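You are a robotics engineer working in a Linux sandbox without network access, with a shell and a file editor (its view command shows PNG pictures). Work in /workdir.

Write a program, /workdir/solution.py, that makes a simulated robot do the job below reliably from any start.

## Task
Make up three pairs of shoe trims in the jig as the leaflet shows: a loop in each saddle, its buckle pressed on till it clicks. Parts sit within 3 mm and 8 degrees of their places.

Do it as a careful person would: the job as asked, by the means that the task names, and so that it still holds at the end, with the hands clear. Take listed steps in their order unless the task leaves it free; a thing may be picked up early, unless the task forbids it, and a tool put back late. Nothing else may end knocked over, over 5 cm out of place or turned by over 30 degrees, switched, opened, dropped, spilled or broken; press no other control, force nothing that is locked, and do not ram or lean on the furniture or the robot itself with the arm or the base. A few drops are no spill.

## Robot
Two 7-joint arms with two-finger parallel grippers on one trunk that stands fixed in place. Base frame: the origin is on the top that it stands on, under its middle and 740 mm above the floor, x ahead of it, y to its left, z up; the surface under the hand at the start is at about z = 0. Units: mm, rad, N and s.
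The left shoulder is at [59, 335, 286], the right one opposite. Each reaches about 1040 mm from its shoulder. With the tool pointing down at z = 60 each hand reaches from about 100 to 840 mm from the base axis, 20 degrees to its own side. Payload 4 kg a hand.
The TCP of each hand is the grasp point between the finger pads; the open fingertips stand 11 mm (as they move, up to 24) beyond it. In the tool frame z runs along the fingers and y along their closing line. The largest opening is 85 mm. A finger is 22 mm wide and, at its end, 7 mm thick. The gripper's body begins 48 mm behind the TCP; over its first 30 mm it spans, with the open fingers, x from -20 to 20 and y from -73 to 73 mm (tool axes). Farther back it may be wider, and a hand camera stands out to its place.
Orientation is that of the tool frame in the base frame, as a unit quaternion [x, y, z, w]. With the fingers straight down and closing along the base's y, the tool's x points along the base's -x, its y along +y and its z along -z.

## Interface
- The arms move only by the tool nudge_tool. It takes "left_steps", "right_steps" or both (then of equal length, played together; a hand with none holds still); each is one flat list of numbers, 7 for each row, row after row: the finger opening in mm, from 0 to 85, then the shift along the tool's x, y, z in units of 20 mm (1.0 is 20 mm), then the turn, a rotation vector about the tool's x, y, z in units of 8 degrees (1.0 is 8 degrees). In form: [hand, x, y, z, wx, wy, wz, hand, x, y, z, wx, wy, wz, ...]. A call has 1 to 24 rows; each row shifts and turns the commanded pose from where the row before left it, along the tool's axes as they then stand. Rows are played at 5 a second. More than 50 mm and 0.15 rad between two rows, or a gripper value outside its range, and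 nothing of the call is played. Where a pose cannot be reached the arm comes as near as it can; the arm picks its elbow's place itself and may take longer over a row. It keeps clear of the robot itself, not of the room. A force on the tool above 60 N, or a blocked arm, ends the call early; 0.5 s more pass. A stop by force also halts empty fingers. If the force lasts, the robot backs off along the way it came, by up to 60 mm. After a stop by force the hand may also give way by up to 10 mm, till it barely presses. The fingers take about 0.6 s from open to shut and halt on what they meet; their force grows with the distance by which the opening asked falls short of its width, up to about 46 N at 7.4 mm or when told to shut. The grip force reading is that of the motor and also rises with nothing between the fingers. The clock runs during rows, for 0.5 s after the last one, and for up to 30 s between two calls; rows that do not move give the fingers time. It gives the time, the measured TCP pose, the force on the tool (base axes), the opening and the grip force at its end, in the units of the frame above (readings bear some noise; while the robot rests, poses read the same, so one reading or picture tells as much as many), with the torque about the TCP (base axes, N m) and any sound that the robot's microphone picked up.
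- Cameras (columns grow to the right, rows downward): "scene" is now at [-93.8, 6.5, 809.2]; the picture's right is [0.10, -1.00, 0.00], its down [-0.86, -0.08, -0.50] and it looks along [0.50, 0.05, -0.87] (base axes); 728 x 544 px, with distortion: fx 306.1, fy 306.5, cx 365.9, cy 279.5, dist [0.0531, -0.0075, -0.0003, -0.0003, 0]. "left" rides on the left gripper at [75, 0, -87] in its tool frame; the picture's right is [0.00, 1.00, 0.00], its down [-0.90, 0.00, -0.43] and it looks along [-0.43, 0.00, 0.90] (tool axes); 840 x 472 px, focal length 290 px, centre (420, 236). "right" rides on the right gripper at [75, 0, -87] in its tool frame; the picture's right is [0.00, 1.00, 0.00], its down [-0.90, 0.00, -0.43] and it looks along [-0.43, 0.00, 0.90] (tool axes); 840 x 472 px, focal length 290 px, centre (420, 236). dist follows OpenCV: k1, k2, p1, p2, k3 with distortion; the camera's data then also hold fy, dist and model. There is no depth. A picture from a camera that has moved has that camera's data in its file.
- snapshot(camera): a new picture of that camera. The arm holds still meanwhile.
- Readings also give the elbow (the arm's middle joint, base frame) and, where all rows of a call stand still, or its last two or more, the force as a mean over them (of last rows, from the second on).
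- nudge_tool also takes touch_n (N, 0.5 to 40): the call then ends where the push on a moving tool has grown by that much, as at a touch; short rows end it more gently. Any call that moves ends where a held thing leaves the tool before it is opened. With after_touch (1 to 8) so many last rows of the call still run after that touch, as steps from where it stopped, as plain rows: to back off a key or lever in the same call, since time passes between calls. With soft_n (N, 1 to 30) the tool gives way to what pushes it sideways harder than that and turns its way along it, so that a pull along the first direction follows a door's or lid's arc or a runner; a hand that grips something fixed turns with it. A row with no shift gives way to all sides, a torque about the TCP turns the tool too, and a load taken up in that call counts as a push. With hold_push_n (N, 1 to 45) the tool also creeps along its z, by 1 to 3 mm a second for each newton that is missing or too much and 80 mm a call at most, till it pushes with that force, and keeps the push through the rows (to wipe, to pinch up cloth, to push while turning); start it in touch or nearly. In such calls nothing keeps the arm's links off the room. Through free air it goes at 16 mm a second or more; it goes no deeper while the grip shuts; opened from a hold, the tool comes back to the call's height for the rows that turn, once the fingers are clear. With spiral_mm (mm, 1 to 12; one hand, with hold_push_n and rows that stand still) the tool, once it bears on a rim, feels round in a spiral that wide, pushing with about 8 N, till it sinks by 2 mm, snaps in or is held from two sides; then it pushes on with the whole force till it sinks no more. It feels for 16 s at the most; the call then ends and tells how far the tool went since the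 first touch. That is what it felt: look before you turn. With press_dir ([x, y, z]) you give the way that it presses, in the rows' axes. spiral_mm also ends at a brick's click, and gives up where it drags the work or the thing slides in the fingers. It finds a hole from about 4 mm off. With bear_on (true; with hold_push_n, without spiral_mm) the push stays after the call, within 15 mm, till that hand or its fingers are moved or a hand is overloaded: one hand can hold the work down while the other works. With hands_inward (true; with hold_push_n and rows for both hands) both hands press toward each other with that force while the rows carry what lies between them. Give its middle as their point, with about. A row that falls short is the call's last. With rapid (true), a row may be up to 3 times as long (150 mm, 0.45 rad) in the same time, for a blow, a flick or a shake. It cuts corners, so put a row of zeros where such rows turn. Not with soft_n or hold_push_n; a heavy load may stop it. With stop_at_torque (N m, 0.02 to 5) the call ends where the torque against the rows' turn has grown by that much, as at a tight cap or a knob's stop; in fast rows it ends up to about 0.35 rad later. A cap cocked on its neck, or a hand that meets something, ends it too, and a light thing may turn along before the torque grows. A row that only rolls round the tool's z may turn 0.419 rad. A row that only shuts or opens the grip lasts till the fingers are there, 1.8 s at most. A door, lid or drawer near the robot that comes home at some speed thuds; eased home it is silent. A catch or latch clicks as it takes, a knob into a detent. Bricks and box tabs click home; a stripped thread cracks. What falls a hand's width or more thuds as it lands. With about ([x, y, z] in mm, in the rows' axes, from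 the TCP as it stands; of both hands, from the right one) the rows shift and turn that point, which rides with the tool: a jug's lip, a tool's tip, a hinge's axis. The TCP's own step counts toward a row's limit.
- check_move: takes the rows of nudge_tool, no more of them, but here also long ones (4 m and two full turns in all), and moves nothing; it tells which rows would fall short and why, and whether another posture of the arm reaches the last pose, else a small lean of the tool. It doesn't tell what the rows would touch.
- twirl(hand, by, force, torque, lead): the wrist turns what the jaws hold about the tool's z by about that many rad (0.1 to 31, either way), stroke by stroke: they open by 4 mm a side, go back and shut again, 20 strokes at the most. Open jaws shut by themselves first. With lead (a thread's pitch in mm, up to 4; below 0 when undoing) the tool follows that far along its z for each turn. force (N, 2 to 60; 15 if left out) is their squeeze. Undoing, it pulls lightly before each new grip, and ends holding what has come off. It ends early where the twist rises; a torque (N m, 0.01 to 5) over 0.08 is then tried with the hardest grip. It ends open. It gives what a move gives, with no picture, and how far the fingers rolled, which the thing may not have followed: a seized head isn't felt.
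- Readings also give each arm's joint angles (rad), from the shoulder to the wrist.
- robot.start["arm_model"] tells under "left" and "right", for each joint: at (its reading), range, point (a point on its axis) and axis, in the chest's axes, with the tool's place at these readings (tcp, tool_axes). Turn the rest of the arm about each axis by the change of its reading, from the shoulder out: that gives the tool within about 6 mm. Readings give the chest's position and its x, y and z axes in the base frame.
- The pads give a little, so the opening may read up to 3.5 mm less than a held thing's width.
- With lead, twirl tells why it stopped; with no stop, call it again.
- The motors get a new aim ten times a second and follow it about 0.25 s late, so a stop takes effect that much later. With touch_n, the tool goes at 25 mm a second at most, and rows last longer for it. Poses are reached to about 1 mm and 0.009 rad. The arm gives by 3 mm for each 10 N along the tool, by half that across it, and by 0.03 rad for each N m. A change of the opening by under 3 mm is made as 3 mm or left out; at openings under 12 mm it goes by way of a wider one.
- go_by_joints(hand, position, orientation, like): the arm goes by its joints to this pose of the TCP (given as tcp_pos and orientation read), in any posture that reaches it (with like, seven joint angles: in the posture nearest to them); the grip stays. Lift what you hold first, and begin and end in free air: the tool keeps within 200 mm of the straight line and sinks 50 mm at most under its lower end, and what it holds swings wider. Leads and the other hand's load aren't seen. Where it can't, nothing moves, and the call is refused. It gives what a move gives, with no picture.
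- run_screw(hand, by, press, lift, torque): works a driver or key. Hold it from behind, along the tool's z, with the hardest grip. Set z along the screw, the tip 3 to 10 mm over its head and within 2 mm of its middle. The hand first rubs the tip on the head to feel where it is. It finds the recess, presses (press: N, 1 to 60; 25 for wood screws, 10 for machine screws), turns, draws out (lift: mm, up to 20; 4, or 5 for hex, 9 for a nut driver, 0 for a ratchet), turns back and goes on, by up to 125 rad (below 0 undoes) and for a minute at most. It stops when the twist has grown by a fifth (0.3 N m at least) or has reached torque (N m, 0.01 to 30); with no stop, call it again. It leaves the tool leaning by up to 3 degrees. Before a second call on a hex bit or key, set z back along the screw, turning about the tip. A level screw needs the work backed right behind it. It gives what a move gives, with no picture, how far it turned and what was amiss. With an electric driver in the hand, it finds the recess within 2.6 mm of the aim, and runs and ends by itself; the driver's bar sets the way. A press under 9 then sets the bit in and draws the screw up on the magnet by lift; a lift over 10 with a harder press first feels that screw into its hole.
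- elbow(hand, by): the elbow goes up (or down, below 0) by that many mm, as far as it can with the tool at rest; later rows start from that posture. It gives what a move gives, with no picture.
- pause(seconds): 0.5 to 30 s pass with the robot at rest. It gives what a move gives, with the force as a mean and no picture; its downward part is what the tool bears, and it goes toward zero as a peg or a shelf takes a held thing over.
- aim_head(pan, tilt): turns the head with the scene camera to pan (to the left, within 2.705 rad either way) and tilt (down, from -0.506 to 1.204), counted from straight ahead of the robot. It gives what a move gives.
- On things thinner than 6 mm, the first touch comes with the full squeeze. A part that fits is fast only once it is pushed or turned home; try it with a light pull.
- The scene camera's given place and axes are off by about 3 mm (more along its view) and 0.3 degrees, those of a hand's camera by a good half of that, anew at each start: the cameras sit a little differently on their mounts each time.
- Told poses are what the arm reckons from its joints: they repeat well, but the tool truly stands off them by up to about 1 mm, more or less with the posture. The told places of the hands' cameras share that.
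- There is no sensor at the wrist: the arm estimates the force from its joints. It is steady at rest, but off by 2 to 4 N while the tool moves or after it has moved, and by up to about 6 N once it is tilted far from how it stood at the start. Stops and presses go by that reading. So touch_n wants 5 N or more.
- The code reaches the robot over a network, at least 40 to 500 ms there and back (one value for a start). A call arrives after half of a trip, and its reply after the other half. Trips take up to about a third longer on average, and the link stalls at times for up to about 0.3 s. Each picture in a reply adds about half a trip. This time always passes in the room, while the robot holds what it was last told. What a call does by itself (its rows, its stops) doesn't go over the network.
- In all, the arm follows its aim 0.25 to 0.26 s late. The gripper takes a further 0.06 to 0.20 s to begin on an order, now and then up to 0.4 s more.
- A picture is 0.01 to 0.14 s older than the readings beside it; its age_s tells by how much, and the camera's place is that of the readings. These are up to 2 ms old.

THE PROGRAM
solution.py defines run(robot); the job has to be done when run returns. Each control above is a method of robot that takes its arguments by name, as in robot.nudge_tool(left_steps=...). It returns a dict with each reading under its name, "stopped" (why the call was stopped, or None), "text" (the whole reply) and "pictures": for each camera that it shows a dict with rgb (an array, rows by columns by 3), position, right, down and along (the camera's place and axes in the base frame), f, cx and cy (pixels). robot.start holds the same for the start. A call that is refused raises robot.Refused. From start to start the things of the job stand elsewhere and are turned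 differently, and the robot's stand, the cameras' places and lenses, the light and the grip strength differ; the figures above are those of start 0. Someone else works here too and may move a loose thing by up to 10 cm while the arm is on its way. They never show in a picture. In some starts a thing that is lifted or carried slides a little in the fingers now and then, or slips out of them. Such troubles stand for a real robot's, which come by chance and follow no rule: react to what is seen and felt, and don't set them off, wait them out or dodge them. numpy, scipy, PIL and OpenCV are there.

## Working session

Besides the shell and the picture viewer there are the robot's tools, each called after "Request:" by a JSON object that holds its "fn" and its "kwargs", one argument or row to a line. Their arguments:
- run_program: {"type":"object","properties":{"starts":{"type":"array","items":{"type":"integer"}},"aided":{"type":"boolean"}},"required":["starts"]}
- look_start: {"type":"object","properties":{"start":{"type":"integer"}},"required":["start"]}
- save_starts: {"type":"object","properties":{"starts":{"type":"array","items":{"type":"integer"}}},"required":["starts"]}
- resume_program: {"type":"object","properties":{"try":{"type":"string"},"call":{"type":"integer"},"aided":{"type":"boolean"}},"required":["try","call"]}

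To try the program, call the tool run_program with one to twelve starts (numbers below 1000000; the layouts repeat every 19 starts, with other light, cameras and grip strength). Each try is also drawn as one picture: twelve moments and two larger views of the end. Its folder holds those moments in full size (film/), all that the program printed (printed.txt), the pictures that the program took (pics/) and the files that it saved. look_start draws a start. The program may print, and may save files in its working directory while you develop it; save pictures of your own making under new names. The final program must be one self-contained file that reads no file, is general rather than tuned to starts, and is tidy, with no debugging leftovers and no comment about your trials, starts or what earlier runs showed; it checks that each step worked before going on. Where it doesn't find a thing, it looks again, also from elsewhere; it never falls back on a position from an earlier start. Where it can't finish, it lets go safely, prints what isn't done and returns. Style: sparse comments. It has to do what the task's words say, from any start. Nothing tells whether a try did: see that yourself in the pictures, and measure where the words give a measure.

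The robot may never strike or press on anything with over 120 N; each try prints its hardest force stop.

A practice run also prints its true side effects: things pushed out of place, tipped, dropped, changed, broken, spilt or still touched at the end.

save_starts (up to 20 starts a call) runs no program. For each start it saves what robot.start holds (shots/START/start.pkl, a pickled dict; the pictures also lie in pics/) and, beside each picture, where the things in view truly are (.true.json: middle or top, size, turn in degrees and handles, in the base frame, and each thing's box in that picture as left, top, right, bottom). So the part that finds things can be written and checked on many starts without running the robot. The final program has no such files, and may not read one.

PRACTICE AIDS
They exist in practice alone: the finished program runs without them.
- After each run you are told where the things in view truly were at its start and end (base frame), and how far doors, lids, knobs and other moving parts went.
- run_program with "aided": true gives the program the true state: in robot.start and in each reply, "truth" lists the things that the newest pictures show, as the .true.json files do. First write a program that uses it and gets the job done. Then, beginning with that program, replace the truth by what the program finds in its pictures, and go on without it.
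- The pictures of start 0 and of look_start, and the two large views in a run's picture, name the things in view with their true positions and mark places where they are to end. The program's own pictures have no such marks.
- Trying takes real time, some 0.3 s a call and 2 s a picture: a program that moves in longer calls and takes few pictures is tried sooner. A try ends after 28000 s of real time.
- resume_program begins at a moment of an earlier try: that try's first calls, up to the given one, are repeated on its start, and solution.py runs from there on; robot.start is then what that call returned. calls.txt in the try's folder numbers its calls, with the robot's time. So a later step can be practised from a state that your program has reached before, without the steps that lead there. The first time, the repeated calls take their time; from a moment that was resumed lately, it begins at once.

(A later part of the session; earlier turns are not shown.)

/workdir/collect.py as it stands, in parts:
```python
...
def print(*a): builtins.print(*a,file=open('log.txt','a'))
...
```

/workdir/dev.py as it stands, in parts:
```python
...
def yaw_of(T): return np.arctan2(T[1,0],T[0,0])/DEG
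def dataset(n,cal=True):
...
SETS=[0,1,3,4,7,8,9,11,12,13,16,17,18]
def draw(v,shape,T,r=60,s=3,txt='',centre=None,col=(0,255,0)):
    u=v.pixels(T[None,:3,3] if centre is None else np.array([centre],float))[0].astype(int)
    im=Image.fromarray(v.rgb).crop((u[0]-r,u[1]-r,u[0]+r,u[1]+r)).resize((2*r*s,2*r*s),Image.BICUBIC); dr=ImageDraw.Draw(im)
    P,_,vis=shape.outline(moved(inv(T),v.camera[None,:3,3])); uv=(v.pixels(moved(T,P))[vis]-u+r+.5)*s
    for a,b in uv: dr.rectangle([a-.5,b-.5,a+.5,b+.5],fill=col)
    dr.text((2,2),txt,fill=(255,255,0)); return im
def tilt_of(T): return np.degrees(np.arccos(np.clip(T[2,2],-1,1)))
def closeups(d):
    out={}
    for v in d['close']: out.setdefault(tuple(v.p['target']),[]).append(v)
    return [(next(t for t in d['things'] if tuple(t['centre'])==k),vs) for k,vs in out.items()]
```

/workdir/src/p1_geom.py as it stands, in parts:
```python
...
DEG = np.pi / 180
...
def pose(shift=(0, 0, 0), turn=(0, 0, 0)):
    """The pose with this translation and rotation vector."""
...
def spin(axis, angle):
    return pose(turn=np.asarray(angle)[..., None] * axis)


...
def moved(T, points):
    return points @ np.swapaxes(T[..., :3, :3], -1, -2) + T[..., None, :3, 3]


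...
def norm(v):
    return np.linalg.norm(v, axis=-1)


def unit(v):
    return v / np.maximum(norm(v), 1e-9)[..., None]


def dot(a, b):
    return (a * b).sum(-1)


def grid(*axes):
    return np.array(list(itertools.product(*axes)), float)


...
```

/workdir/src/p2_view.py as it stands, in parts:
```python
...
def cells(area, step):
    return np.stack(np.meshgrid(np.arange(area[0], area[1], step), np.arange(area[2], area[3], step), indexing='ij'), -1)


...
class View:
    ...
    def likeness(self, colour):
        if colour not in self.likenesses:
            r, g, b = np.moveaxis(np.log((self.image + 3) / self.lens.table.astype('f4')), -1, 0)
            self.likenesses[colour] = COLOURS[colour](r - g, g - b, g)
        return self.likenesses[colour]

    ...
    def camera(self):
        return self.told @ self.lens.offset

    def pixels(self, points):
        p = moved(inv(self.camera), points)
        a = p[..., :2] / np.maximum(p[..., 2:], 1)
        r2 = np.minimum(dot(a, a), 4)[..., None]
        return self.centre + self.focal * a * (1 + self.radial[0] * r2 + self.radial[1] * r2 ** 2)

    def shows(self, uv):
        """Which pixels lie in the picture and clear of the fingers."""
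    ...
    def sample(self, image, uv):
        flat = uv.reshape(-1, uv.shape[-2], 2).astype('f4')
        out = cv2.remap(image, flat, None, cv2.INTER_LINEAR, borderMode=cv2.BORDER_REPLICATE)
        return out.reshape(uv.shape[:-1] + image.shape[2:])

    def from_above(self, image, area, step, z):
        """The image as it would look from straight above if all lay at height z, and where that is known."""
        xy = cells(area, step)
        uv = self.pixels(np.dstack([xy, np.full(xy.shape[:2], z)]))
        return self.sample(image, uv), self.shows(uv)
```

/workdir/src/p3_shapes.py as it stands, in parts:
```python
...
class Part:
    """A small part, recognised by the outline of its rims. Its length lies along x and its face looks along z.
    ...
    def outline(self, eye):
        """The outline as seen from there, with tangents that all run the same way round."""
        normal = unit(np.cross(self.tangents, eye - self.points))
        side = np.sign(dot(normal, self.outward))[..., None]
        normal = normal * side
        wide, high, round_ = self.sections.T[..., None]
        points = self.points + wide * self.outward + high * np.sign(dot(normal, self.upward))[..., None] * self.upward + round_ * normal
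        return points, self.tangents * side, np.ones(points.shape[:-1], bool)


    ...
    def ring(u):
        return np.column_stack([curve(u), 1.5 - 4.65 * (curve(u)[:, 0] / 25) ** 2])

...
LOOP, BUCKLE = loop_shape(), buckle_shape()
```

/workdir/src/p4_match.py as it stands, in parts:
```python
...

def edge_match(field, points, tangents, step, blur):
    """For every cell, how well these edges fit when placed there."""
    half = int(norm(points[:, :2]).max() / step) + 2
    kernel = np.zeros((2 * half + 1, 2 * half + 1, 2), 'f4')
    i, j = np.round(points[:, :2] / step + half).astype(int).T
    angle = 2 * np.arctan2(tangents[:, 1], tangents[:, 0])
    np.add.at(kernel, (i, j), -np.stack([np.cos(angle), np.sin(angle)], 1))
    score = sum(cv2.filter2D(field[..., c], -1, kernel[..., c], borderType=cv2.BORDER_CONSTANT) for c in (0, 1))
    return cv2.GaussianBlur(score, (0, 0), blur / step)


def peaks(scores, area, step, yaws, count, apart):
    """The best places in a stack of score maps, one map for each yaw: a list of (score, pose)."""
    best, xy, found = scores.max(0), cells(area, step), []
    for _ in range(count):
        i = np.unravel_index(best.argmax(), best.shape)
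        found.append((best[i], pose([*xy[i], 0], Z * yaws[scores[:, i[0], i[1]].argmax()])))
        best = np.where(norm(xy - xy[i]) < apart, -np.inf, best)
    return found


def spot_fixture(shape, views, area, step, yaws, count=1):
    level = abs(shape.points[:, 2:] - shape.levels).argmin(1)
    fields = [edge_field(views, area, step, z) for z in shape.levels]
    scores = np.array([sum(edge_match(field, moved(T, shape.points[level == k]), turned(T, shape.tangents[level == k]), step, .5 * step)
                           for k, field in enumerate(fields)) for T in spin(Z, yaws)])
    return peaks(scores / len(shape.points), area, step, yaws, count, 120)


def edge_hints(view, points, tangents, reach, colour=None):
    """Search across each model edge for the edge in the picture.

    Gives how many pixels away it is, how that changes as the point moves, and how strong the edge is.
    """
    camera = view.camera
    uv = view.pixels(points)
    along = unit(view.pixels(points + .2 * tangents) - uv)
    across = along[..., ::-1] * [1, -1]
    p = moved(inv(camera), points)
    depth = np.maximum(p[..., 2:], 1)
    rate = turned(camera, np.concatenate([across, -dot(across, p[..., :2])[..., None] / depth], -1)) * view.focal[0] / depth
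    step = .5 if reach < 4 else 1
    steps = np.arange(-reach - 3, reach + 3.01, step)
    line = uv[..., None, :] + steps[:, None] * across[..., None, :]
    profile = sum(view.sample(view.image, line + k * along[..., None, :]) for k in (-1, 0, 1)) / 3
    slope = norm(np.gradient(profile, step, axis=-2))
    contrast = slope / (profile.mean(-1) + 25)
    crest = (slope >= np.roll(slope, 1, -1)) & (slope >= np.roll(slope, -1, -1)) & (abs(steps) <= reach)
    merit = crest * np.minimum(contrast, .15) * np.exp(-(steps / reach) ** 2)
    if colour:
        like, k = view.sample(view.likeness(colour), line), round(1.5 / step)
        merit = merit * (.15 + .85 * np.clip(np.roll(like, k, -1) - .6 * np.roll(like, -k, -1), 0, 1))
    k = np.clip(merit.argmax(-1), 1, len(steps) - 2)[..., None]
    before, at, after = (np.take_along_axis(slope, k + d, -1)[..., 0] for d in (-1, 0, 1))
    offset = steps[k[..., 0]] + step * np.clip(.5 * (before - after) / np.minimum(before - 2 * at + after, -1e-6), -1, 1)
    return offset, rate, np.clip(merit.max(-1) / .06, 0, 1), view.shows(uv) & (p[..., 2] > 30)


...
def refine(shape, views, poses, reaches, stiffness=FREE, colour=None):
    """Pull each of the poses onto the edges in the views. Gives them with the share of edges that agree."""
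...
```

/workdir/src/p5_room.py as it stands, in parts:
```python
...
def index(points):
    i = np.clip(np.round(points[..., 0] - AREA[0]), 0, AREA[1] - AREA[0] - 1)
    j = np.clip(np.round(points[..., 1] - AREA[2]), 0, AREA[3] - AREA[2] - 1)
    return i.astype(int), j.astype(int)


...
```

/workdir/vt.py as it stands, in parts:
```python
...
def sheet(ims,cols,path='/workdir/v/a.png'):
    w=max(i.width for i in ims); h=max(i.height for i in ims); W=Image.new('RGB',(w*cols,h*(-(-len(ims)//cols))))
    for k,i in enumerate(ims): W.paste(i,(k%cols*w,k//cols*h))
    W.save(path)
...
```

```bash
cd /workdir; python - <<'E'
s=open('/workdir/src/p3_shapes.py').read()
s=s.replace("self.tangents * side,","-self.tangents * side,")
open('/workdir/src/p3_shapes.py','w').write(s)
s=open('/workdir/src/p4_match.py').read()
a=s.index('def edge_match'); b=s.index('def peaks')
s=s[:a]+'''def match(field, points, weights, step, blur):
    """For every cell, the weighted sum of the field at these points when they are placed there."""
    half = int(norm(points[:, :2]).max() / step) + 2
    kernel = np.zeros((2 * half + 1, 2 * half + 1), 'f4')
    np.add.at(kernel, tuple(np.round(points[:, :2] / step + half).astype(int).T), weights)
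    return cv2.GaussianBlur(cv2.filter2D(field, -1, kernel, borderType=cv2.BORDER_CONSTANT), (0, 0), blur / step)


def edge_match(field, points, tangents, step):
    angle = 2 * np.arctan2(tangents[:, 1], tangents[:, 0])
    return -sum(match(field[..., c], points, wave(angle), step, step / 2) for c, wave in enumerate((np.cos, np.sin)))


def colour_field(views, colour, area, step, z):
    """How much of this colour there is at height z, trusting near and steep views the most."""
    total, count = 0, 1e-3
    for view in views:
        top, known = view.from_above(view.likeness(colour), area, step, z)
        eye = view.camera[:3, 3]
        weight = known * (eye[2] / (dot(cells(area, step) - eye[:2], cells(area, step) - eye[:2]) + eye[2] ** 2) * 300) ** 2
        total, count = total + weight * top, count + weight
    return (total / count).astype('f4')


'''+s[b:]
s=s.replace("step, .5 * step)\n","step)\n")
s=s.replace('''def edge_hints''','''def spot_part(shape, colour, views, area, step, z, count=1):
    field, yaws = colour_field(views, colour, area, step, z), np.arange(0, 180, 12) * DEG
    around = shape.points + 5.5 * shape.outward
    points = np.concatenate([shape.face, around])
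    weights = np.r_[np.full(len(shape.face), 1 / len(shape.face)), np.full(len(around), -.8 / len(around))]
    scores = np.array([match(field, moved(T, points), weights, step, 1.5) for T in spin(Z, yaws)])
    return [(score, pose(Z * z) @ T) for score, T in peaks(scores, area, step, yaws, count, 26)]


def edge_hints''')
s+='''

def around(T, radius):
    return T[0, 3] - radius, T[0, 3] + radius, T[1, 3] - radius, T[1, 3] + radius


def coloured(shape, colour, views, poses):
    """How much of the part's face has this colour."""
    uv = [view.pixels(moved(poses, shape.face)) for view in views]
    shown = np.array([view.shows(p) for view, p in zip(views, uv)])
    like = np.array([view.sample(view.likeness(colour), p) for view, p in zip(views, uv)])
    return (like * shown).sum((0, 2)) / np.maximum(shown.sum((0, 2)), len(shape.face) / 3)


TILTS = np.concatenate([spin(X, np.array([0, 180]) * DEG)[:, None] @ pose(turn=np.array(
    [(0, 0, 0), (22, 0, 0), (-22, 0, 0), (0, 18, 0), (0, -18, 0), (50, 0, 0), (-50, 0, 0)]) * DEG)]).reshape(-1, 4, 4)
TILTS = np.concatenate([TILTS, spin(X, np.array([90, -90]) * DEG)])


def fit_part(shape, colour, views, near, radius=24):
    """Find the part near there, however it lies. Gives its pose and a score."""
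    spots = [spot_part(shape, colour, views, around(near, radius + 45), 1.5, z, 3) for z in (6, 15, 24, 33)]
    spots = sorted(((s, T) for level in spots for s, T in level if norm(T[:2, 3] - near[:2, 3]) < radius), key=lambda spot: -spot[0])
    poses = (np.array([T for _, T in spots[:2]] or [near])[:, None] @ TILTS).reshape(-1, 4, 4)
    for reaches, keep in (((8, 6, 5), 10), ((4, 3, 3), 4), ((2, 2, 1.5), 1)):
        poses, agree = refine(shape, views, poses, reaches, colour=colour)
        scores = agree * np.sqrt(coloured(shape, colour, views, poses))
        best = np.argsort(-scores)[:keep]
        poses, scores = poses[best], scores[best]
    return poses[0], scores[0]
'''
open('/workdir/src/p4_match.py','w').write(s)
E
cat >> dev.py <<'E'
KINDS={'slotted loop':(LOOP,('red','tan','black')),'pronged buckle':(BUCKLE,('gold','silver','black'))}
def true_colour(t,V):
    sh,cs=KINDS[t['name']]; T=pose(t['centre'],Z*t['yaw']*DEG)[None]
    return cs[int(np.argmax([coloured(sh,c,V,T)[0] for c in cs]))]
def err(T,t): return T[:3,3]-t['centre'],(yaw_of(T)-t['yaw']+90)%180-90,tilt_of(T)-t['tilt']
E
cat > /tmp/a.py <<'E'
exec(open('/workdir/dev.py').read())
from vt import *
rng=np.random.default_rng(0); R=[]; ims=[]
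for n in SETS:
    d=dataset(n)
    for t,V in closeups(d):
        sh=KINDS[t['name']][0]; c=true_colour(t,V); t0=time.time()
        T,s=fit_part(sh,c,V,pose(t['centre']+rng.uniform(-8,8,3)))
        e=err(T,t); R.append((n,sh.name,c,s,*e[0],e[1],e[2],t['tilt'],time.time()-t0))
        if s<.5 or norm(e[0])>2 or abs(e[1])>2 or abs(e[2])>3:
            print(n,sh.name,c,len(V),'s %.2f'%s,e[0],'%.1f %.1f'%e[1:],t['centre'],t['tilt']); ims+=[draw(v,sh,T,55,2,f'{n} {c} {s:.2f}') for v in V]
for k in sorted(set(r[1:3] for r in R)):
    a=np.array([r[3:] for r in R if r[1:3]==k]); print(k,len(a),'med',np.median(a,0),'sd',a.std(0)[:6],'min s %.2f'%a[:,0].min())
if ims: sheet(ims[:32],8)
E
python /tmp/a.py
```

```text
0 buckle black 2 s 0.75 [-1.65 -0.14 -1.56] -0.2 1.3 [313.0, -204.0, 23.0] 0
0 loop red 2 s 0.81 [ 0.5  -0.05  0.84] 0.3 4.6 [265.0, 328.0, 6.0] 0
0 loop red 2 s 0.79 [0.79 0.48 0.39] 0.4 3.1 [274.0, 214.0, 24.0] 0
1 loop red 2 s 0.78 [-0.15 -0.5   1.22] 0.0 4.3 [443.0, 381.0, 6.0] 0
1 loop tan 2 s 0.65 [-0.01 -0.46  2.  ] -0.2 4.3 [208.0, 238.0, 9.0] 13
1 loop black 2 s 0.65 [-0.04  0.06  0.09] 0.2 -5.5 [353.0, 213.0, 12.0] 153
1 loop tan 2 s 0.71 [-1.25 -0.13 -0.93] -0.1 -3.4 [167.0, 132.0, 6.0] 178
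3 loop red 2 s 0.83 [ 0.04 -0.37  1.6 ] -0.1 5.1 [219.0, 387.0, 6.0] 0
7 loop tan 2 s 0.70 [0.05 0.37 1.69] 0.7 4.8 [191.0, 391.0, 6.0] 0
7 loop red 2 s 0.75 [0.03 0.31 1.05] 0.2 3.7 [292.0, 291.0, 24.0] 0
7 loop black 2 s 0.62 [ 0.6  -0.75  1.67] -0.5 5.0 [131.0, 243.0, 9.0] 13
8 buckle black 2 s 0.75 [ 0.83  1.82 -0.75] -0.1 1.1 [284.0, -230.0, 23.0] 0
8 buckle black 2 s 0.75 [ 1.68  1.79 -1.07] 0.3 0.5 [314.0, -83.0, 23.0] 0
8 loop tan 2 s 0.72 [0.13 0.42 0.74] -0.3 3.8 [165.0, 306.0, 6.0] 0
9 loop red 2 s 0.75 [ 0.21 -0.15  1.46] 0.9 4.7 [399.0, 262.0, 12.0] 13
9 loop tan 2 s 0.71 [0.4  0.83 1.06] 0.3 4.3 [131.0, 253.0, 6.0] 0
9 loop black 2 s 0.38 [-9.71 -2.99  9.69] 1.8 173.9 [264.0, 174.0, 6.0] 0
13 loop black 2 s 0.75 [ 0.07 -1.13  1.01] -0.2 4.8 [134.0, -398.0, 6.0] 0
13 loop black 2 s 0.87 [ 1.52 -0.27 -1.15] 0.2 3.8 [319.0, -190.0, 13.0] 35
13 loop tan 2 s 0.78 [-0.56  1.27  1.44] 0.6 3.6 [395.0, -124.0, 6.0] 0
16 loop tan 2 s 0.69 [-0.31 -0.14  0.57] -0.6 4.0 [143.0, 393.0, 6.0] 0
16 loop tan 2 s 0.68 [ 0.13 -0.01  1.15] -0.6 4.3 [355.0, 362.0, 6.0] 0
16 loop black 2 s 0.66 [0.76 0.15 1.14] 0.3 5.5 [127.0, 251.0, 6.0] 0
17 loop tan 2 s 0.70 [0.44 1.19 0.89] 0.7 4.2 [307.0, 240.0, 18.0] 11
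18 loop tan 2 s 0.75 [ 0.64 -0.66  0.55] -0.3 4.4 [167.0, 394.0, 6.0] 0
18 loop black 2 s 0.72 [ 0.04 -0.36 -1.95] -0.2 3.9 [376.0, 212.0, 13.0] 31
('buckle', 'black') 26 med [ 0.73 -0.16 -0.26 -0.75 -0.16  0.67  0.    0.11] sd [0.04 0.94 0.81 0.54 0.33 0.56] min s 0.62
('loop', 'black') 26 med [ 0.8   0.24  0.07  0.12  0.12  0.7  12.    0.1 ] sd [ 0.12  2.    0.86  1.98  0.44 33.29] min s 0.38
('loop', 'red') 26 med [ 0.83  0.16  0.18  0.4  -0.02  0.64  6.    0.11] sd [0.06 0.43 0.46 0.61 0.32 1.77] min s 0.75
('loop', 'tan') 26 med [0.73 0.22 0.44 0.66 0.01 1.86 3.   0.1 ] sd [0.09 0.49 0.62 0.78 0.42 1.97] min s 0.55
```

View /workdir/v/a.png

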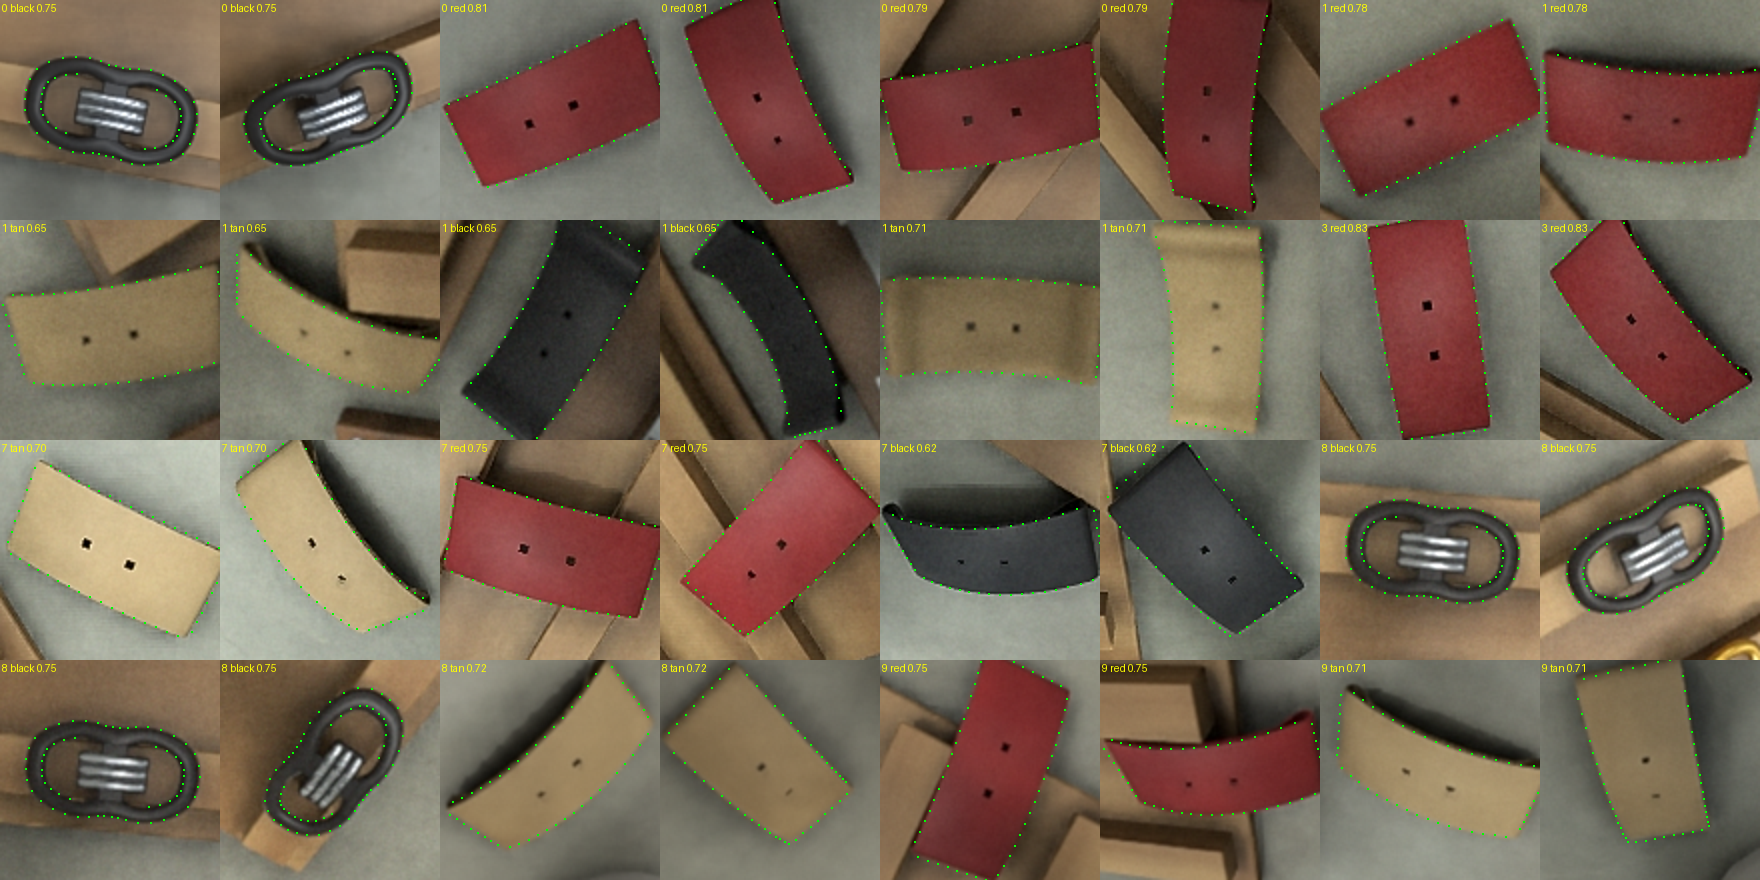

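```bash
cd /workdir; python - <<'E'
s=open('/workdir/src/p3_shapes.py').read()
s=s.replace('''        points = self.points + wide * self.outward + high * np.sign(dot(normal, self.upward))[..., None] * self.upward + round_ * normal
''','''        facing = np.sign(dot(eye - self.points, self.upward))[..., None]
        points = self.points + wide * self.outward + high * facing * self.upward + round_ * normal
''')
open('/workdir/src/p3_shapes.py','w').write(s)
E
sed -i 's/draw(v,sh,T,55,2/draw(v,sh,T,75,2/; s/ims\[:32\],8/ims[:12],6/; s/norm(e\[0\])>2 /norm(e[0])>2.7 /' /tmp/a.py; cp /tmp/a.py /tmp/fit.py; python /tmp/fit.py
```

```text
7 loop red 2 s 0.74 [-0.01  0.26  0.61] 0.1 3.9 [292.0, 291.0, 24.0] 0
18 loop black 2 s 0.62 [ 0.15 -0.85 -2.68] -0.1 -2.4 [376.0, 212.0, 13.0] 31
('buckle', 'black') 26 med [ 0.73 -0.16 -0.26 -0.75 -0.16  0.67  0.    0.11] sd [0.04 0.94 0.81 0.54 0.33 0.56] min s 0.62
('loop', 'black') 26 med [ 0.85  0.25  0.08  0.1   0.08  0.35 12.    0.1 ] sd [0.08 0.56 0.71 0.69 0.3  1.03] min s 0.62
('loop', 'red') 26 med [ 0.92  0.19  0.18  0.2  -0.04  0.21  6.    0.1 ] sd [0.06 0.47 0.47 0.35 0.31 0.8 ] min s 0.74
('loop', 'tan') 26 med [0.85 0.16 0.44 0.25 0.07 0.76 3.   0.1 ] sd [0.07 0.44 0.62 0.64 0.34 1.1 ] min s 0.64
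```

View /workdir/v/a.png

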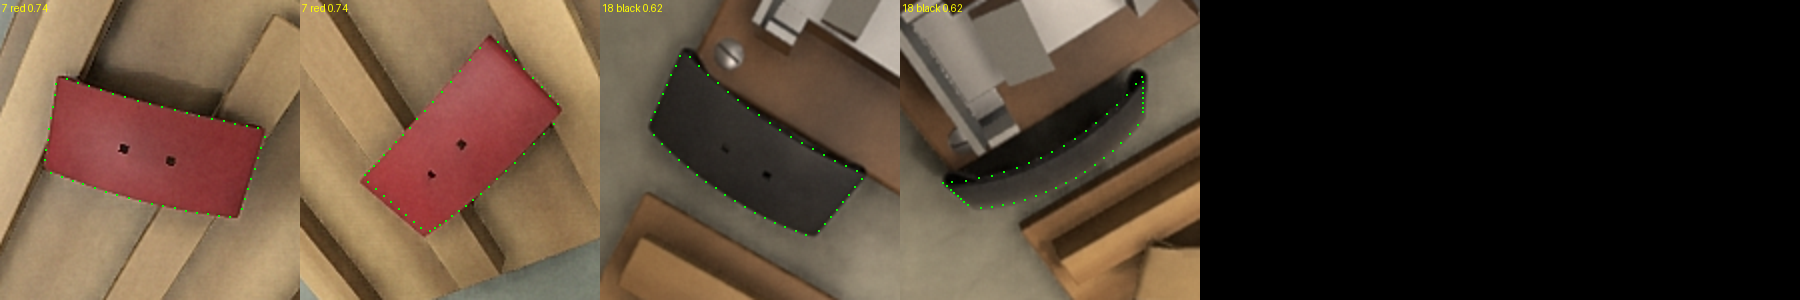

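```bash
cd /workdir; cat >> src/p4_match.py <<'E'


def best_views(views, T, count=3):
    """The nearest views that show this place whole."""
    rim = moved(pose(T[:3, 3]), ring(28, 0))
    showing = [view for view in views if view.shows(view.pixels(rim)).mean() > .8]
    return sorted(showing, key=lambda view: norm(view.camera[:3, 3] - T[:3, 3]))[:count]
E
cat > /tmp/sv.py <<'E'
exec(open('/workdir/dev.py').read())
from vt import *
ims=[]; TR=[]; FA=[]
for n in SETS:
    d=dataset(n); V=d['survey']+d['cal']; t0=time.time(); jy=d['jig'][1,3]
    got=set()
    for name,(sh,cs) in KINDS.items():
        truth=[t for t in d['things'] if t['name']==name]
        for c in cs:
            for s0,T0 in spot_part(sh,c,V,(30,540,max(jy-540,-800),jy+540),2,13 if sh is LOOP else 24,6):
                W=best_views(V,T0)
                if not W: continue
                T,s=fit_part(sh,c,W,T0)
                t=min(truth,key=lambda t:norm(T[:2,3]-t['centre'][:2])); e=err(T,t)
                ok=norm(e[0][:2])<10 and true_colour(t,best_views(V,pose(t['centre'])))==c
                if ok:
                    if tuple(t['centre']) not in got: TR.append((sh.name,c,s0,s,norm(e[0]),abs(e[2])))
                    if tuple(t['centre']) not in got and(s<.4 or norm(e[0])>4 or abs(e[2])>8): print(n,'weak',sh.name,c,len(W),'%.2f %.2f'%(s0,s),e[0],'%.0f %.0f'%e[1:],t['centre']); ims.append(draw(W[0],sh,T,40,2,f'{n} T {c} {s:.2f}'))
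                    got.add(tuple(t['centre']))
                else:
                    FA.append((sh.name,c,s0,s))
                    if s>.38: print(n,'false',sh.name,c,'%.2f %.2f'%(s0,s),T[:3,3],round(tilt_of(T))); ims.append(draw(W[0],sh,T,40,2,f'{n} F {c} {s:.2f}'))
        for t in truth:
            if tuple(t['centre']) not in got: print(n,'MISSED',t['name'],t['centre'])
print(time.time()-t0)
for k in sorted(set(r[:2] for r in TR)):
    a=np.array([r[2:] for r in TR if r[:2]==k]); f=np.array([r[2:] for r in FA if r[:2]==k]); print(k,len(a),'true med',np.median(a,0),'min',a.min(0)[:2],'false 90%',np.percentile(f,90,axis=0),'max',f.max(0))
if ims: sheet(ims[:40],10)
E
python /tmp/sv.py
```

```text
0 false loop black 0.68 0.53 [433.94 494.15   3.84] 34
0 false loop black 0.65 0.53 [434.63 518.18   3.17] 33
0 weak buckle gold 3 0.56 0.52 [-2.34  0.96  0.08] -1 9 [214.0, -248.0, 23.0]
0 weak buckle gold 3 0.56 0.52 [-2.27  0.41 -1.17] -0 14 [292.0, -322.0, 23.0]
0 weak buckle silver 3 0.58 0.55 [-1.76  0.55 -0.43] -1 8 [302.0, -263.0, 23.0]
0 false buckle black 0.32 0.41 [419.71 507.85  22.  ] 27
1 false loop black 0.77 0.52 [434.23 593.62   2.47] 28
1 false loop black 0.68 0.53 [430.86 612.67   8.83] 151
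1 weak buckle gold 3 0.53 0.57 [ 0.11 -3.03 -1.6 ] 1 8 [247.0, -176.0, 23.0]
1 weak buckle silver 3 0.55 0.41 [ 0.22 -2.86 -0.98] -0 9 [248.0, -116.0, 23.0]
3 false loop red 0.46 0.41 [230.06 382.82  13.99] 170
3 false loop black 0.76 0.59 [382.51 542.84   4.87] 7
3 false loop black 0.71 0.59 [382.5  542.82   4.86] 7
3 false loop black 0.62 0.40 [28.55 21.12  4.69] 175
3 weak buckle gold 3 0.60 0.48 [-1.13  0.33 -0.18] -2 11 [310.0, -258.0, 23.0]
3 weak buckle silver 3 0.68 0.50 [-1.27  0.25 -0.08] 2 9 [198.0, -159.0, 23.0]
3 weak buckle black 3 0.57 0.61 [-1.27  0.52 -0.26] -1 8 [222.0, -277.0, 23.0]
3 false buckle black 0.33 0.38 [384.16 561.63   9.05] 165
4 false loop red 0.45 0.40 [338.26 420.79   5.87] 38
4 false loop black 0.79 0.54 [433.7  592.02  13.27] 12
4 false loop black 0.74 0.54 [433.7  592.03  13.37] 12
4 weak buckle gold 3 0.62 0.63 [-0.52 -0.24 -0.42] -0 11 [330.0, -157.0, 23.0]
4 weak buckle silver 2 0.57 0.46 [ 0.28 -1.42 -2.7 ] -1 10 [420.0, -147.0, 23.0]
7 false loop black 0.74 0.56 [377.8  543.03  11.68] 146
7 false loop black 0.69 0.57 [378.15 543.07  11.17] 148
7 false loop black 0.62 0.40 [48.16 13.99 12.51] 133
7 weak buckle gold 3 0.53 0.55 [-0.47 -0.78 -0.81] -0 13 [350.0, -269.0, 23.0]
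7 weak buckle silver 3 0.53 0.44 [ 1.17 -0.06 -4.3 ] -2 12 [262.0, -148.0, 23.0]
7 weak buckle silver 3 0.52 0.52 [-0.41 -0.28 -1.46] 0 9 [351.0, -209.0, 23.0]
7 false buckle black 0.34 0.40 [149.23  12.27  18.33] 9
8 false loop tan 0.49 0.42 [171.32 282.29  12.24] 177
8 false loop black 0.77 0.45 [434.5  593.85   3.51] 26
8 false loop black 0.73 0.45 [434.29 593.72   4.1 ] 27
8 false loop black 0.58 0.47 [ 51.9  -19.78  34.6 ] 22
8 weak buckle gold 3 0.64 0.53 [ 1.93  1.45 -0.73] -1 9 [365.0, -191.0, 23.0]
9 false loop red 0.39 0.42 [365.75 343.43  18.13] 3
9 false loop tan 0.49 0.46 [137.62 233.33  20.65] 159
9 false loop black 0.73 0.58 [379.95 541.74  11.2 ] 148
9 false loop black 0.70 0.58 [380.06 542.08  11.09] 149
9 false loop black 0.62 0.39 [31.99 15.64 -2.48] 152
9 false loop black 0.58 0.39 [42.44 -2.02  9.22] 163
9 weak buckle silver 3 0.63 0.40 [-0.25  1.19  1.16] -1 8 [182.0, -168.0, 23.0]
11 false loop black 0.76 0.47 [435.91 544.33   1.29] 142
11 false loop black 0.67 0.47 [435.71 567.26   2.03] 143
11 weak buckle gold 3 0.56 0.53 [-0.73 -0.76 -1.18] 1 18 [258.0, -237.0, 23.0]
11 weak buckle silver 3 0.57 0.45 [-1.39 -0.15 -0.52] 3 13 [281.0, -182.0, 23.0]
12 false loop black 0.82 0.72 [422.76 445.4   23.29] 146
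12 false loop black 0.79 0.56 [432.59 442.18  13.84] 171
12 false loop black 0.62 0.40 [43.73 10.52 16.  ] 91
12 weak buckle gold 3 0.46 0.50 [ 0.82 -2.89 -1.54] 0 9 [195.0, -298.0, 23.0]
12 weak buckle silver 3 0.55 0.48 [ 1.56 -1.42 -1.49] 4 9 [281.0, -272.0, 23.0]
12 false buckle black 0.45 0.42 [431.6  433.82  13.52] 171
12 false buckle black 0.43 0.64 [417.07 479.01  35.62] 168
13 false loop black 0.66 0.41 [432.08 216.79  12.97] 168
13 false loop black 0.61 0.47 [433.4  194.35   2.17] 14
13 weak buckle silver 3 0.61 0.49 [ 0.29 -1.74 -0.48] 1 8 [202.0, -455.0, 23.0]
16 false loop black 0.74 0.49 [384.57 543.23   6.1 ] 1
16 false loop black 0.71 0.49 [384.65 543.22   5.83] 2
16 weak buckle silver 3 0.64 0.50 [-1.73 -0.11 -0.65] 0 8 [68.0, -124.0, 23.0]
17 false loop red 0.48 0.42 [226.41 303.03   9.49] 19
17 false loop black 0.77 0.38 [436.18 494.39   4.27] 36
17 false loop black 0.69 0.38 [437.54 516.49   3.38] 41
17 false loop black 0.65 0.44 [42.14  3.84 14.84] 93
17 weak buckle gold 3 0.53 0.51 [-0.88 -1.9  -3.16] 2 14 [261.0, -286.0, 23.0]
17 weak buckle silver 3 0.61 0.34 [ 1.05 -0.1   0.81] 2 14 [226.0, -140.0, 23.0]
18 false loop black 0.80 0.51 [433.96 592.13   8.26] 12
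18 false loop black 0.73 0.51 [433.91 591.94   8.99] 15
18 weak loop black 3 0.68 0.37 [0.05 2.29 1.85] 2 -16 [376.0, 212.0, 13.0]
18 false loop black 0.59 0.45 [ 50.76 -20.28  32.87] 170
18 weak buckle gold 3 0.52 0.40 [1.56 0.74 0.85] 2 7 [196.0, -166.0, 23.0]
18 weak buckle silver 3 0.68 0.43 [ 1.27 -0.14  0.66] -0 8 [185.0, -107.0, 23.0]
8.119766235351562
('buckle', 'black') 26 true med [0.52 0.55 1.53 5.11] min [0.45 0.43] false 90% [0.39 0.36] max [0.45 0.64]
('buckle', 'gold') 26 true med [0.53 0.51 1.77 7.03] min [0.45 0.4 ] false 90% [0.2  0.22] max [0.23 0.25]
('buckle', 'silver') 26 true med [0.6  0.47 1.84 7.88] min [0.52 0.34] false 90% [0.32 0.28] max [0.42 0.37]
('loop', 'black') 26 true med [0.7  0.74 1.4  0.41] min [0.52 0.37] false 90% [0.77 0.57] max [0.82 0.72]
('loop', 'red') 26 true med [0.9  0.83 0.95 0.54] min [0.69 0.58] false 90% [0.46 0.4 ] max [0.5  0.42]
('loop', 'tan') 26 true med [0.85 0.79 1.27 1.32] min [0.57 0.5 ] false 90% [0.49 0.35] max [0.52 0.46]
```

View /workdir/v/a.png

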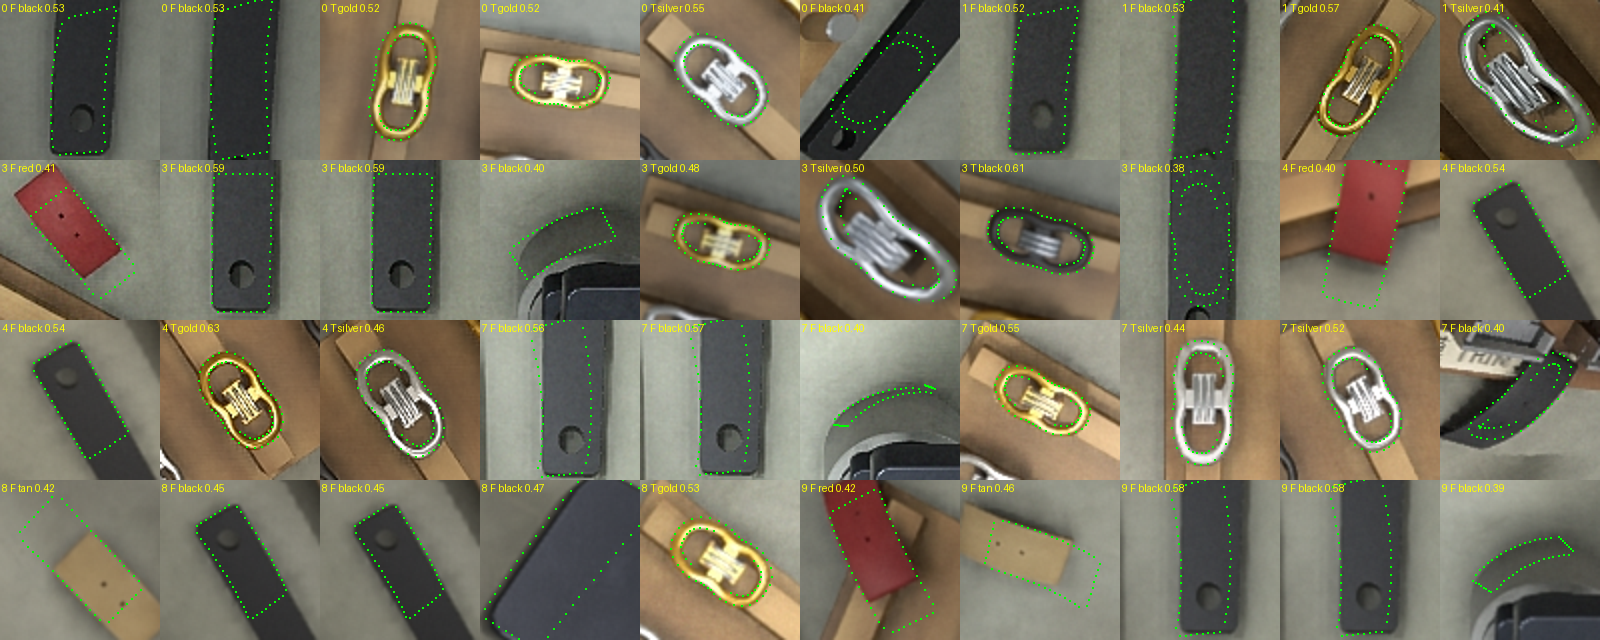

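```bash
cd /workdir; cat > /tmp/a.py <<'E'
exec(open('/workdir/dev.py').read())
from vt import *
cases=[]
for n in SETS:
    d=dataset(n); V=[v for v in d['close'] if v.arm=='right']
    for t in d['things']:
        if t['name']!='pronged buckle': continue
        W=[v for v in best_views(V,pose(t['centre']),3) if norm(v.camera[:3,3]-t['centre'])<240]
        if len(W)>=2: cases.append((n,t,W,true_colour(t,W)))
ims=[]
for use in(True,False):
    R=[]
    for n,t,W,c in cases:
        T0=pose(np.array(t['centre'])+[1,-1,1],Z*(t['yaw']+2)*DEG)[None]
        T,s=refine(BUCKLE,W,T0,(5,4,3,3,2,2,1.5),colour=c if use else None); e=err(T[0],t); R.append((c,s[0],coloured(BUCKLE,c,W,T)[0],*e[0],*e[1:]))
        if use and c!='black' and len(ims)<18 and n%2: ims.append(draw(W[0],BUCKLE,T[0],50,3,f'{n} {s[0]:.2f} {e[2]:.0f}'))
    for k in('black','gold','silver'):
        a=np.array([r[1:] for r in R if r[0]==k]); print(use,k,len(a),'med',np.median(a,0),'sd',a.std(0))
sheet(ims,6)
E
python /tmp/a.py
```

```text
True black 26 med [ 0.7   0.96 -0.15 -0.2  -0.49 -0.14  1.27] sd [0.06 0.05 0.9  0.84 0.88 0.52 3.39]
True gold 22 med [ 0.57  0.96 -0.12 -0.6  -0.37 -0.14  1.2 ] sd [0.08 0.07 0.97 0.82 0.66 0.84 2.62]
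True silver 24 med [ 0.43  0.93 -0.43 -0.56 -0.6   0.66  9.18] sd [0.04 0.07 0.87 0.82 0.82 2.32 3.26]
False black 26 med [ 0.71  0.95  0.02 -0.41 -0.54 -0.06  2.58] sd [0.09 0.07 0.95 0.71 1.15 2.12 3.35]
False gold 22 med [ 0.55  0.91  0.3  -0.62 -0.3  -0.27  3.39] sd [0.07 0.08 0.68 0.6  0.51 2.27 4.22]
False silver 24 med [ 0.51  0.89  0.11 -0.94 -0.1   1.03  6.32] sd [0.07 0.1  0.75 0.69 0.95 1.75 3.97]
```

View /workdir/v/a.png

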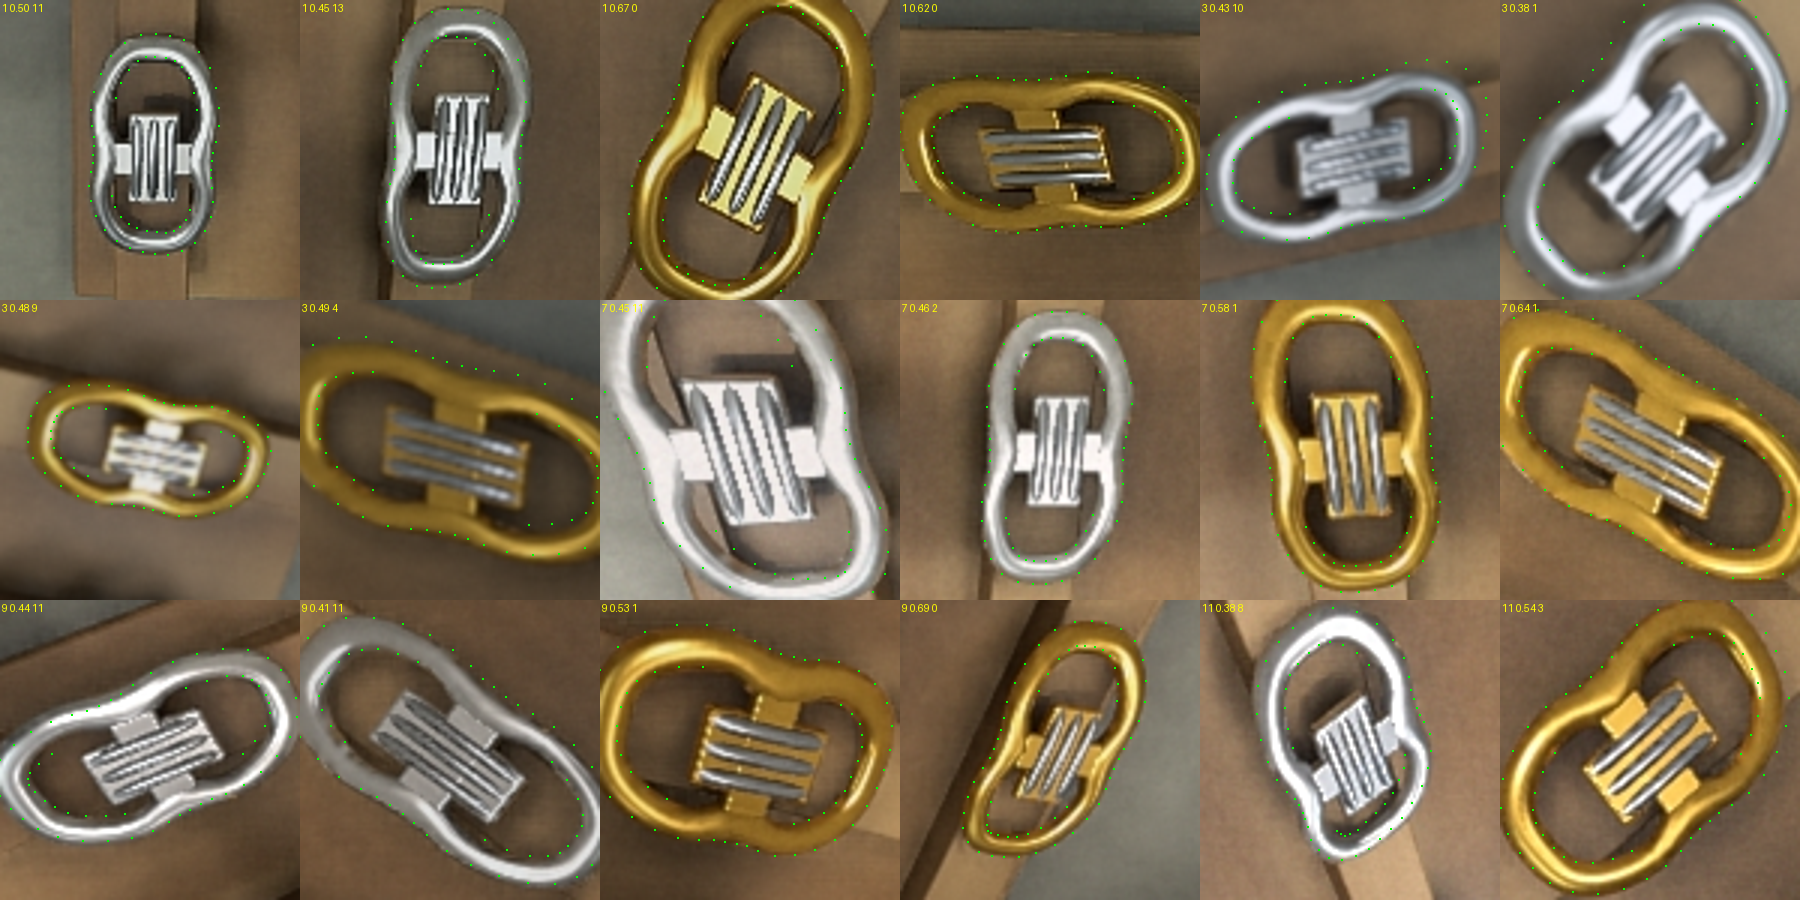

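```bash
cd /workdir; cat > /tmp/bk.py <<'E'
exec(open('/workdir/dev.py').read())
cases=[]
for n in SETS:
    d=dataset(n); V=[v for v in d['close'] if v.arm=='right']
    for t in d['things']:
        if t['name']!='pronged buckle': continue
        W=[v for v in best_views(V,pose(t['centre']),3) if norm(v.camera[:3,3]-t['centre'])<240]
        if len(W)>=2: cases.append((n,t,W,true_colour(t,W)))
def shape(a,h,r,z0,plate,grow=0):
    knots = np.array([(25.1, 0), (24.45, 4.5), (21, 8.6), (15, 11.2), (9, 11.95), (4, 11.17), (0, 11)])
    knots = np.concatenate([knots, knots[-2::-1] * [-1, 1]])
    curve = CubicSpline(np.arange(25), np.concatenate([knots, knots[-2::-1] * [1, -1]]), bc_type='periodic')
    def ring(u): return np.column_stack([curve(u), z0 - 4.65 * (curve(u)[:, 0] / 25) ** 2])
    u = np.arange(.3, 24, .6)
    centre, tangents = ring(u), unit(ring(u + .01) - ring(u - .01))
    outward, inner = np.cross(tangents, Z), abs(centre[:, 0]) > 11
    centre=centre+grow*outward
    rims = [(centre, tangents, outward, (a, h, r)), (centre[inner], tangents[inner], -outward[inner], (a, h, r))]
    if plate:
        for s in(1,-1):
            rims+=[(grid((s*10.5,),(-4,-1.5,1.5,4),(2.6,)),Y,s*X,(0,0,0)),(grid((-9,-6,6,9),(s*5.55,),(3.1,)),X,s*Y,(0,0,0)),(grid((s*3.6,),(-7.3,7.3),(2.9,)),Y,s*X,(0,0,0))]
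    return Part('buckle',rims,centre+Z,centre)
def test(S,label,use=True):
    R=[]
    for n,t,W,c in cases:
        T0=pose(np.array(t['centre'])+[1,-1,1],Z*(t['yaw']+2)*DEG)[None]
        T,s=refine(S,W,T0,(5,4,3,3,2,2,1.5),colour=c if use else None); e=err(T[0],t); R.append((c,s[0],e[0][2]+.35,abs(e[1]),e[2]))
    print(label,' | '.join('%s s %.2f z %.2f yaw %.2f tilt %.1f'%(k[:2],*np.mean([r[1:] for r in R if r[0]==k],0)) for k in('black','gold','silver')))
if __name__=='__main__':
    for p in [(.35,0,2.15,1.5,0),(.35,0,2.15,1.5,1),(.35,0,1.8,1.5,1),(.35,0,1.5,1.5,1),(.8,0,1.3,1.5,1),(.8,0,1.3,2,1),(.8,0,1.0,2,1),(1.3,0,.8,2,1),(1.3,0,.5,2,1),(.35,0,1.8,2,1),(.35,0,1.8,1,1),(1.6,0,.8,2,1)]: test(shape(*p),p)
E
python /tmp/bk.py
```

```text
(0.35, 0, 2.15, 1.5, 0) bl s 0.69 z 0.06 yaw 0.38 tilt 3.0 | go s 0.58 z -0.05 yaw 0.60 tilt 2.3 | si s 0.44 z -0.11 yaw 1.93 tilt 8.2
(0.35, 0, 2.15, 1.5, 1) bl s 0.63 z 0.07 yaw 0.33 tilt 3.1 | go s 0.54 z -0.12 yaw 0.56 tilt 1.7 | si s 0.45 z -0.24 yaw 1.11 tilt 6.4
(0.35, 0, 1.8, 1.5, 1) bl s 0.57 z 0.58 yaw 0.74 tilt 4.2 | go s 0.51 z 0.11 yaw 0.64 tilt 2.8 | si s 0.50 z -0.26 yaw 0.63 tilt 3.8
(0.35, 0, 1.5, 1.5, 1) bl s 0.60 z 0.66 yaw 0.81 tilt 4.0 | go s 0.51 z 0.62 yaw 1.03 tilt 3.8 | si s 0.53 z 0.13 yaw 0.73 tilt 3.4
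(0.8, 0, 1.3, 1.5, 1) bl s 0.58 z 0.72 yaw 0.73 tilt 4.4 | go s 0.51 z 0.23 yaw 0.88 tilt 3.2 | si s 0.50 z -0.07 yaw 0.74 tilt 4.0
(0.8, 0, 1.3, 2, 1) bl s 0.58 z 0.21 yaw 0.86 tilt 4.5 | go s 0.51 z -0.13 yaw 0.77 tilt 3.4 | si s 0.51 z -0.35 yaw 0.70 tilt 3.7
(0.8, 0, 1.0, 2, 1) bl s 0.60 z 0.42 yaw 0.74 tilt 3.3 | go s 0.51 z 0.46 yaw 0.88 tilt 2.9 | si s 0.54 z -0.18 yaw 0.66 tilt 2.9
(1.3, 0, 0.8, 2, 1) bl s 0.59 z 0.30 yaw 0.75 tilt 4.1 | go s 0.51 z -0.04 yaw 0.94 tilt 3.4 | si s 0.51 z -0.29 yaw 0.74 tilt 3.8
(1.3, 0, 0.5, 2, 1) bl s 0.60 z 0.49 yaw 0.83 tilt 3.2 | go s 0.51 z 0.56 yaw 0.67 tilt 2.3 | si s 0.54 z -0.16 yaw 0.67 tilt 2.4
(0.35, 0, 1.8, 2, 1) bl s 0.58 z 0.24 yaw 0.68 tilt 4.7 | go s 0.52 z -0.41 yaw 0.57 tilt 2.8 | si s 0.50 z -0.44 yaw 0.70 tilt 4.4
(0.35, 0, 1.8, 1, 1) bl s 0.58 z 0.98 yaw 0.69 tilt 4.2 | go s 0.52 z 0.48 yaw 0.58 tilt 3.3 | si s 0.49 z 0.03 yaw 0.76 tilt 4.0
(1.6, 0, 0.8, 2, 1) bl s 0.61 z 0.07 yaw 0.33 tilt 3.4 | go s 0.52 z -0.49 yaw 0.52 tilt 2.4 | si s 0.48 z -0.32 yaw 0.87 tilt 4.9
```

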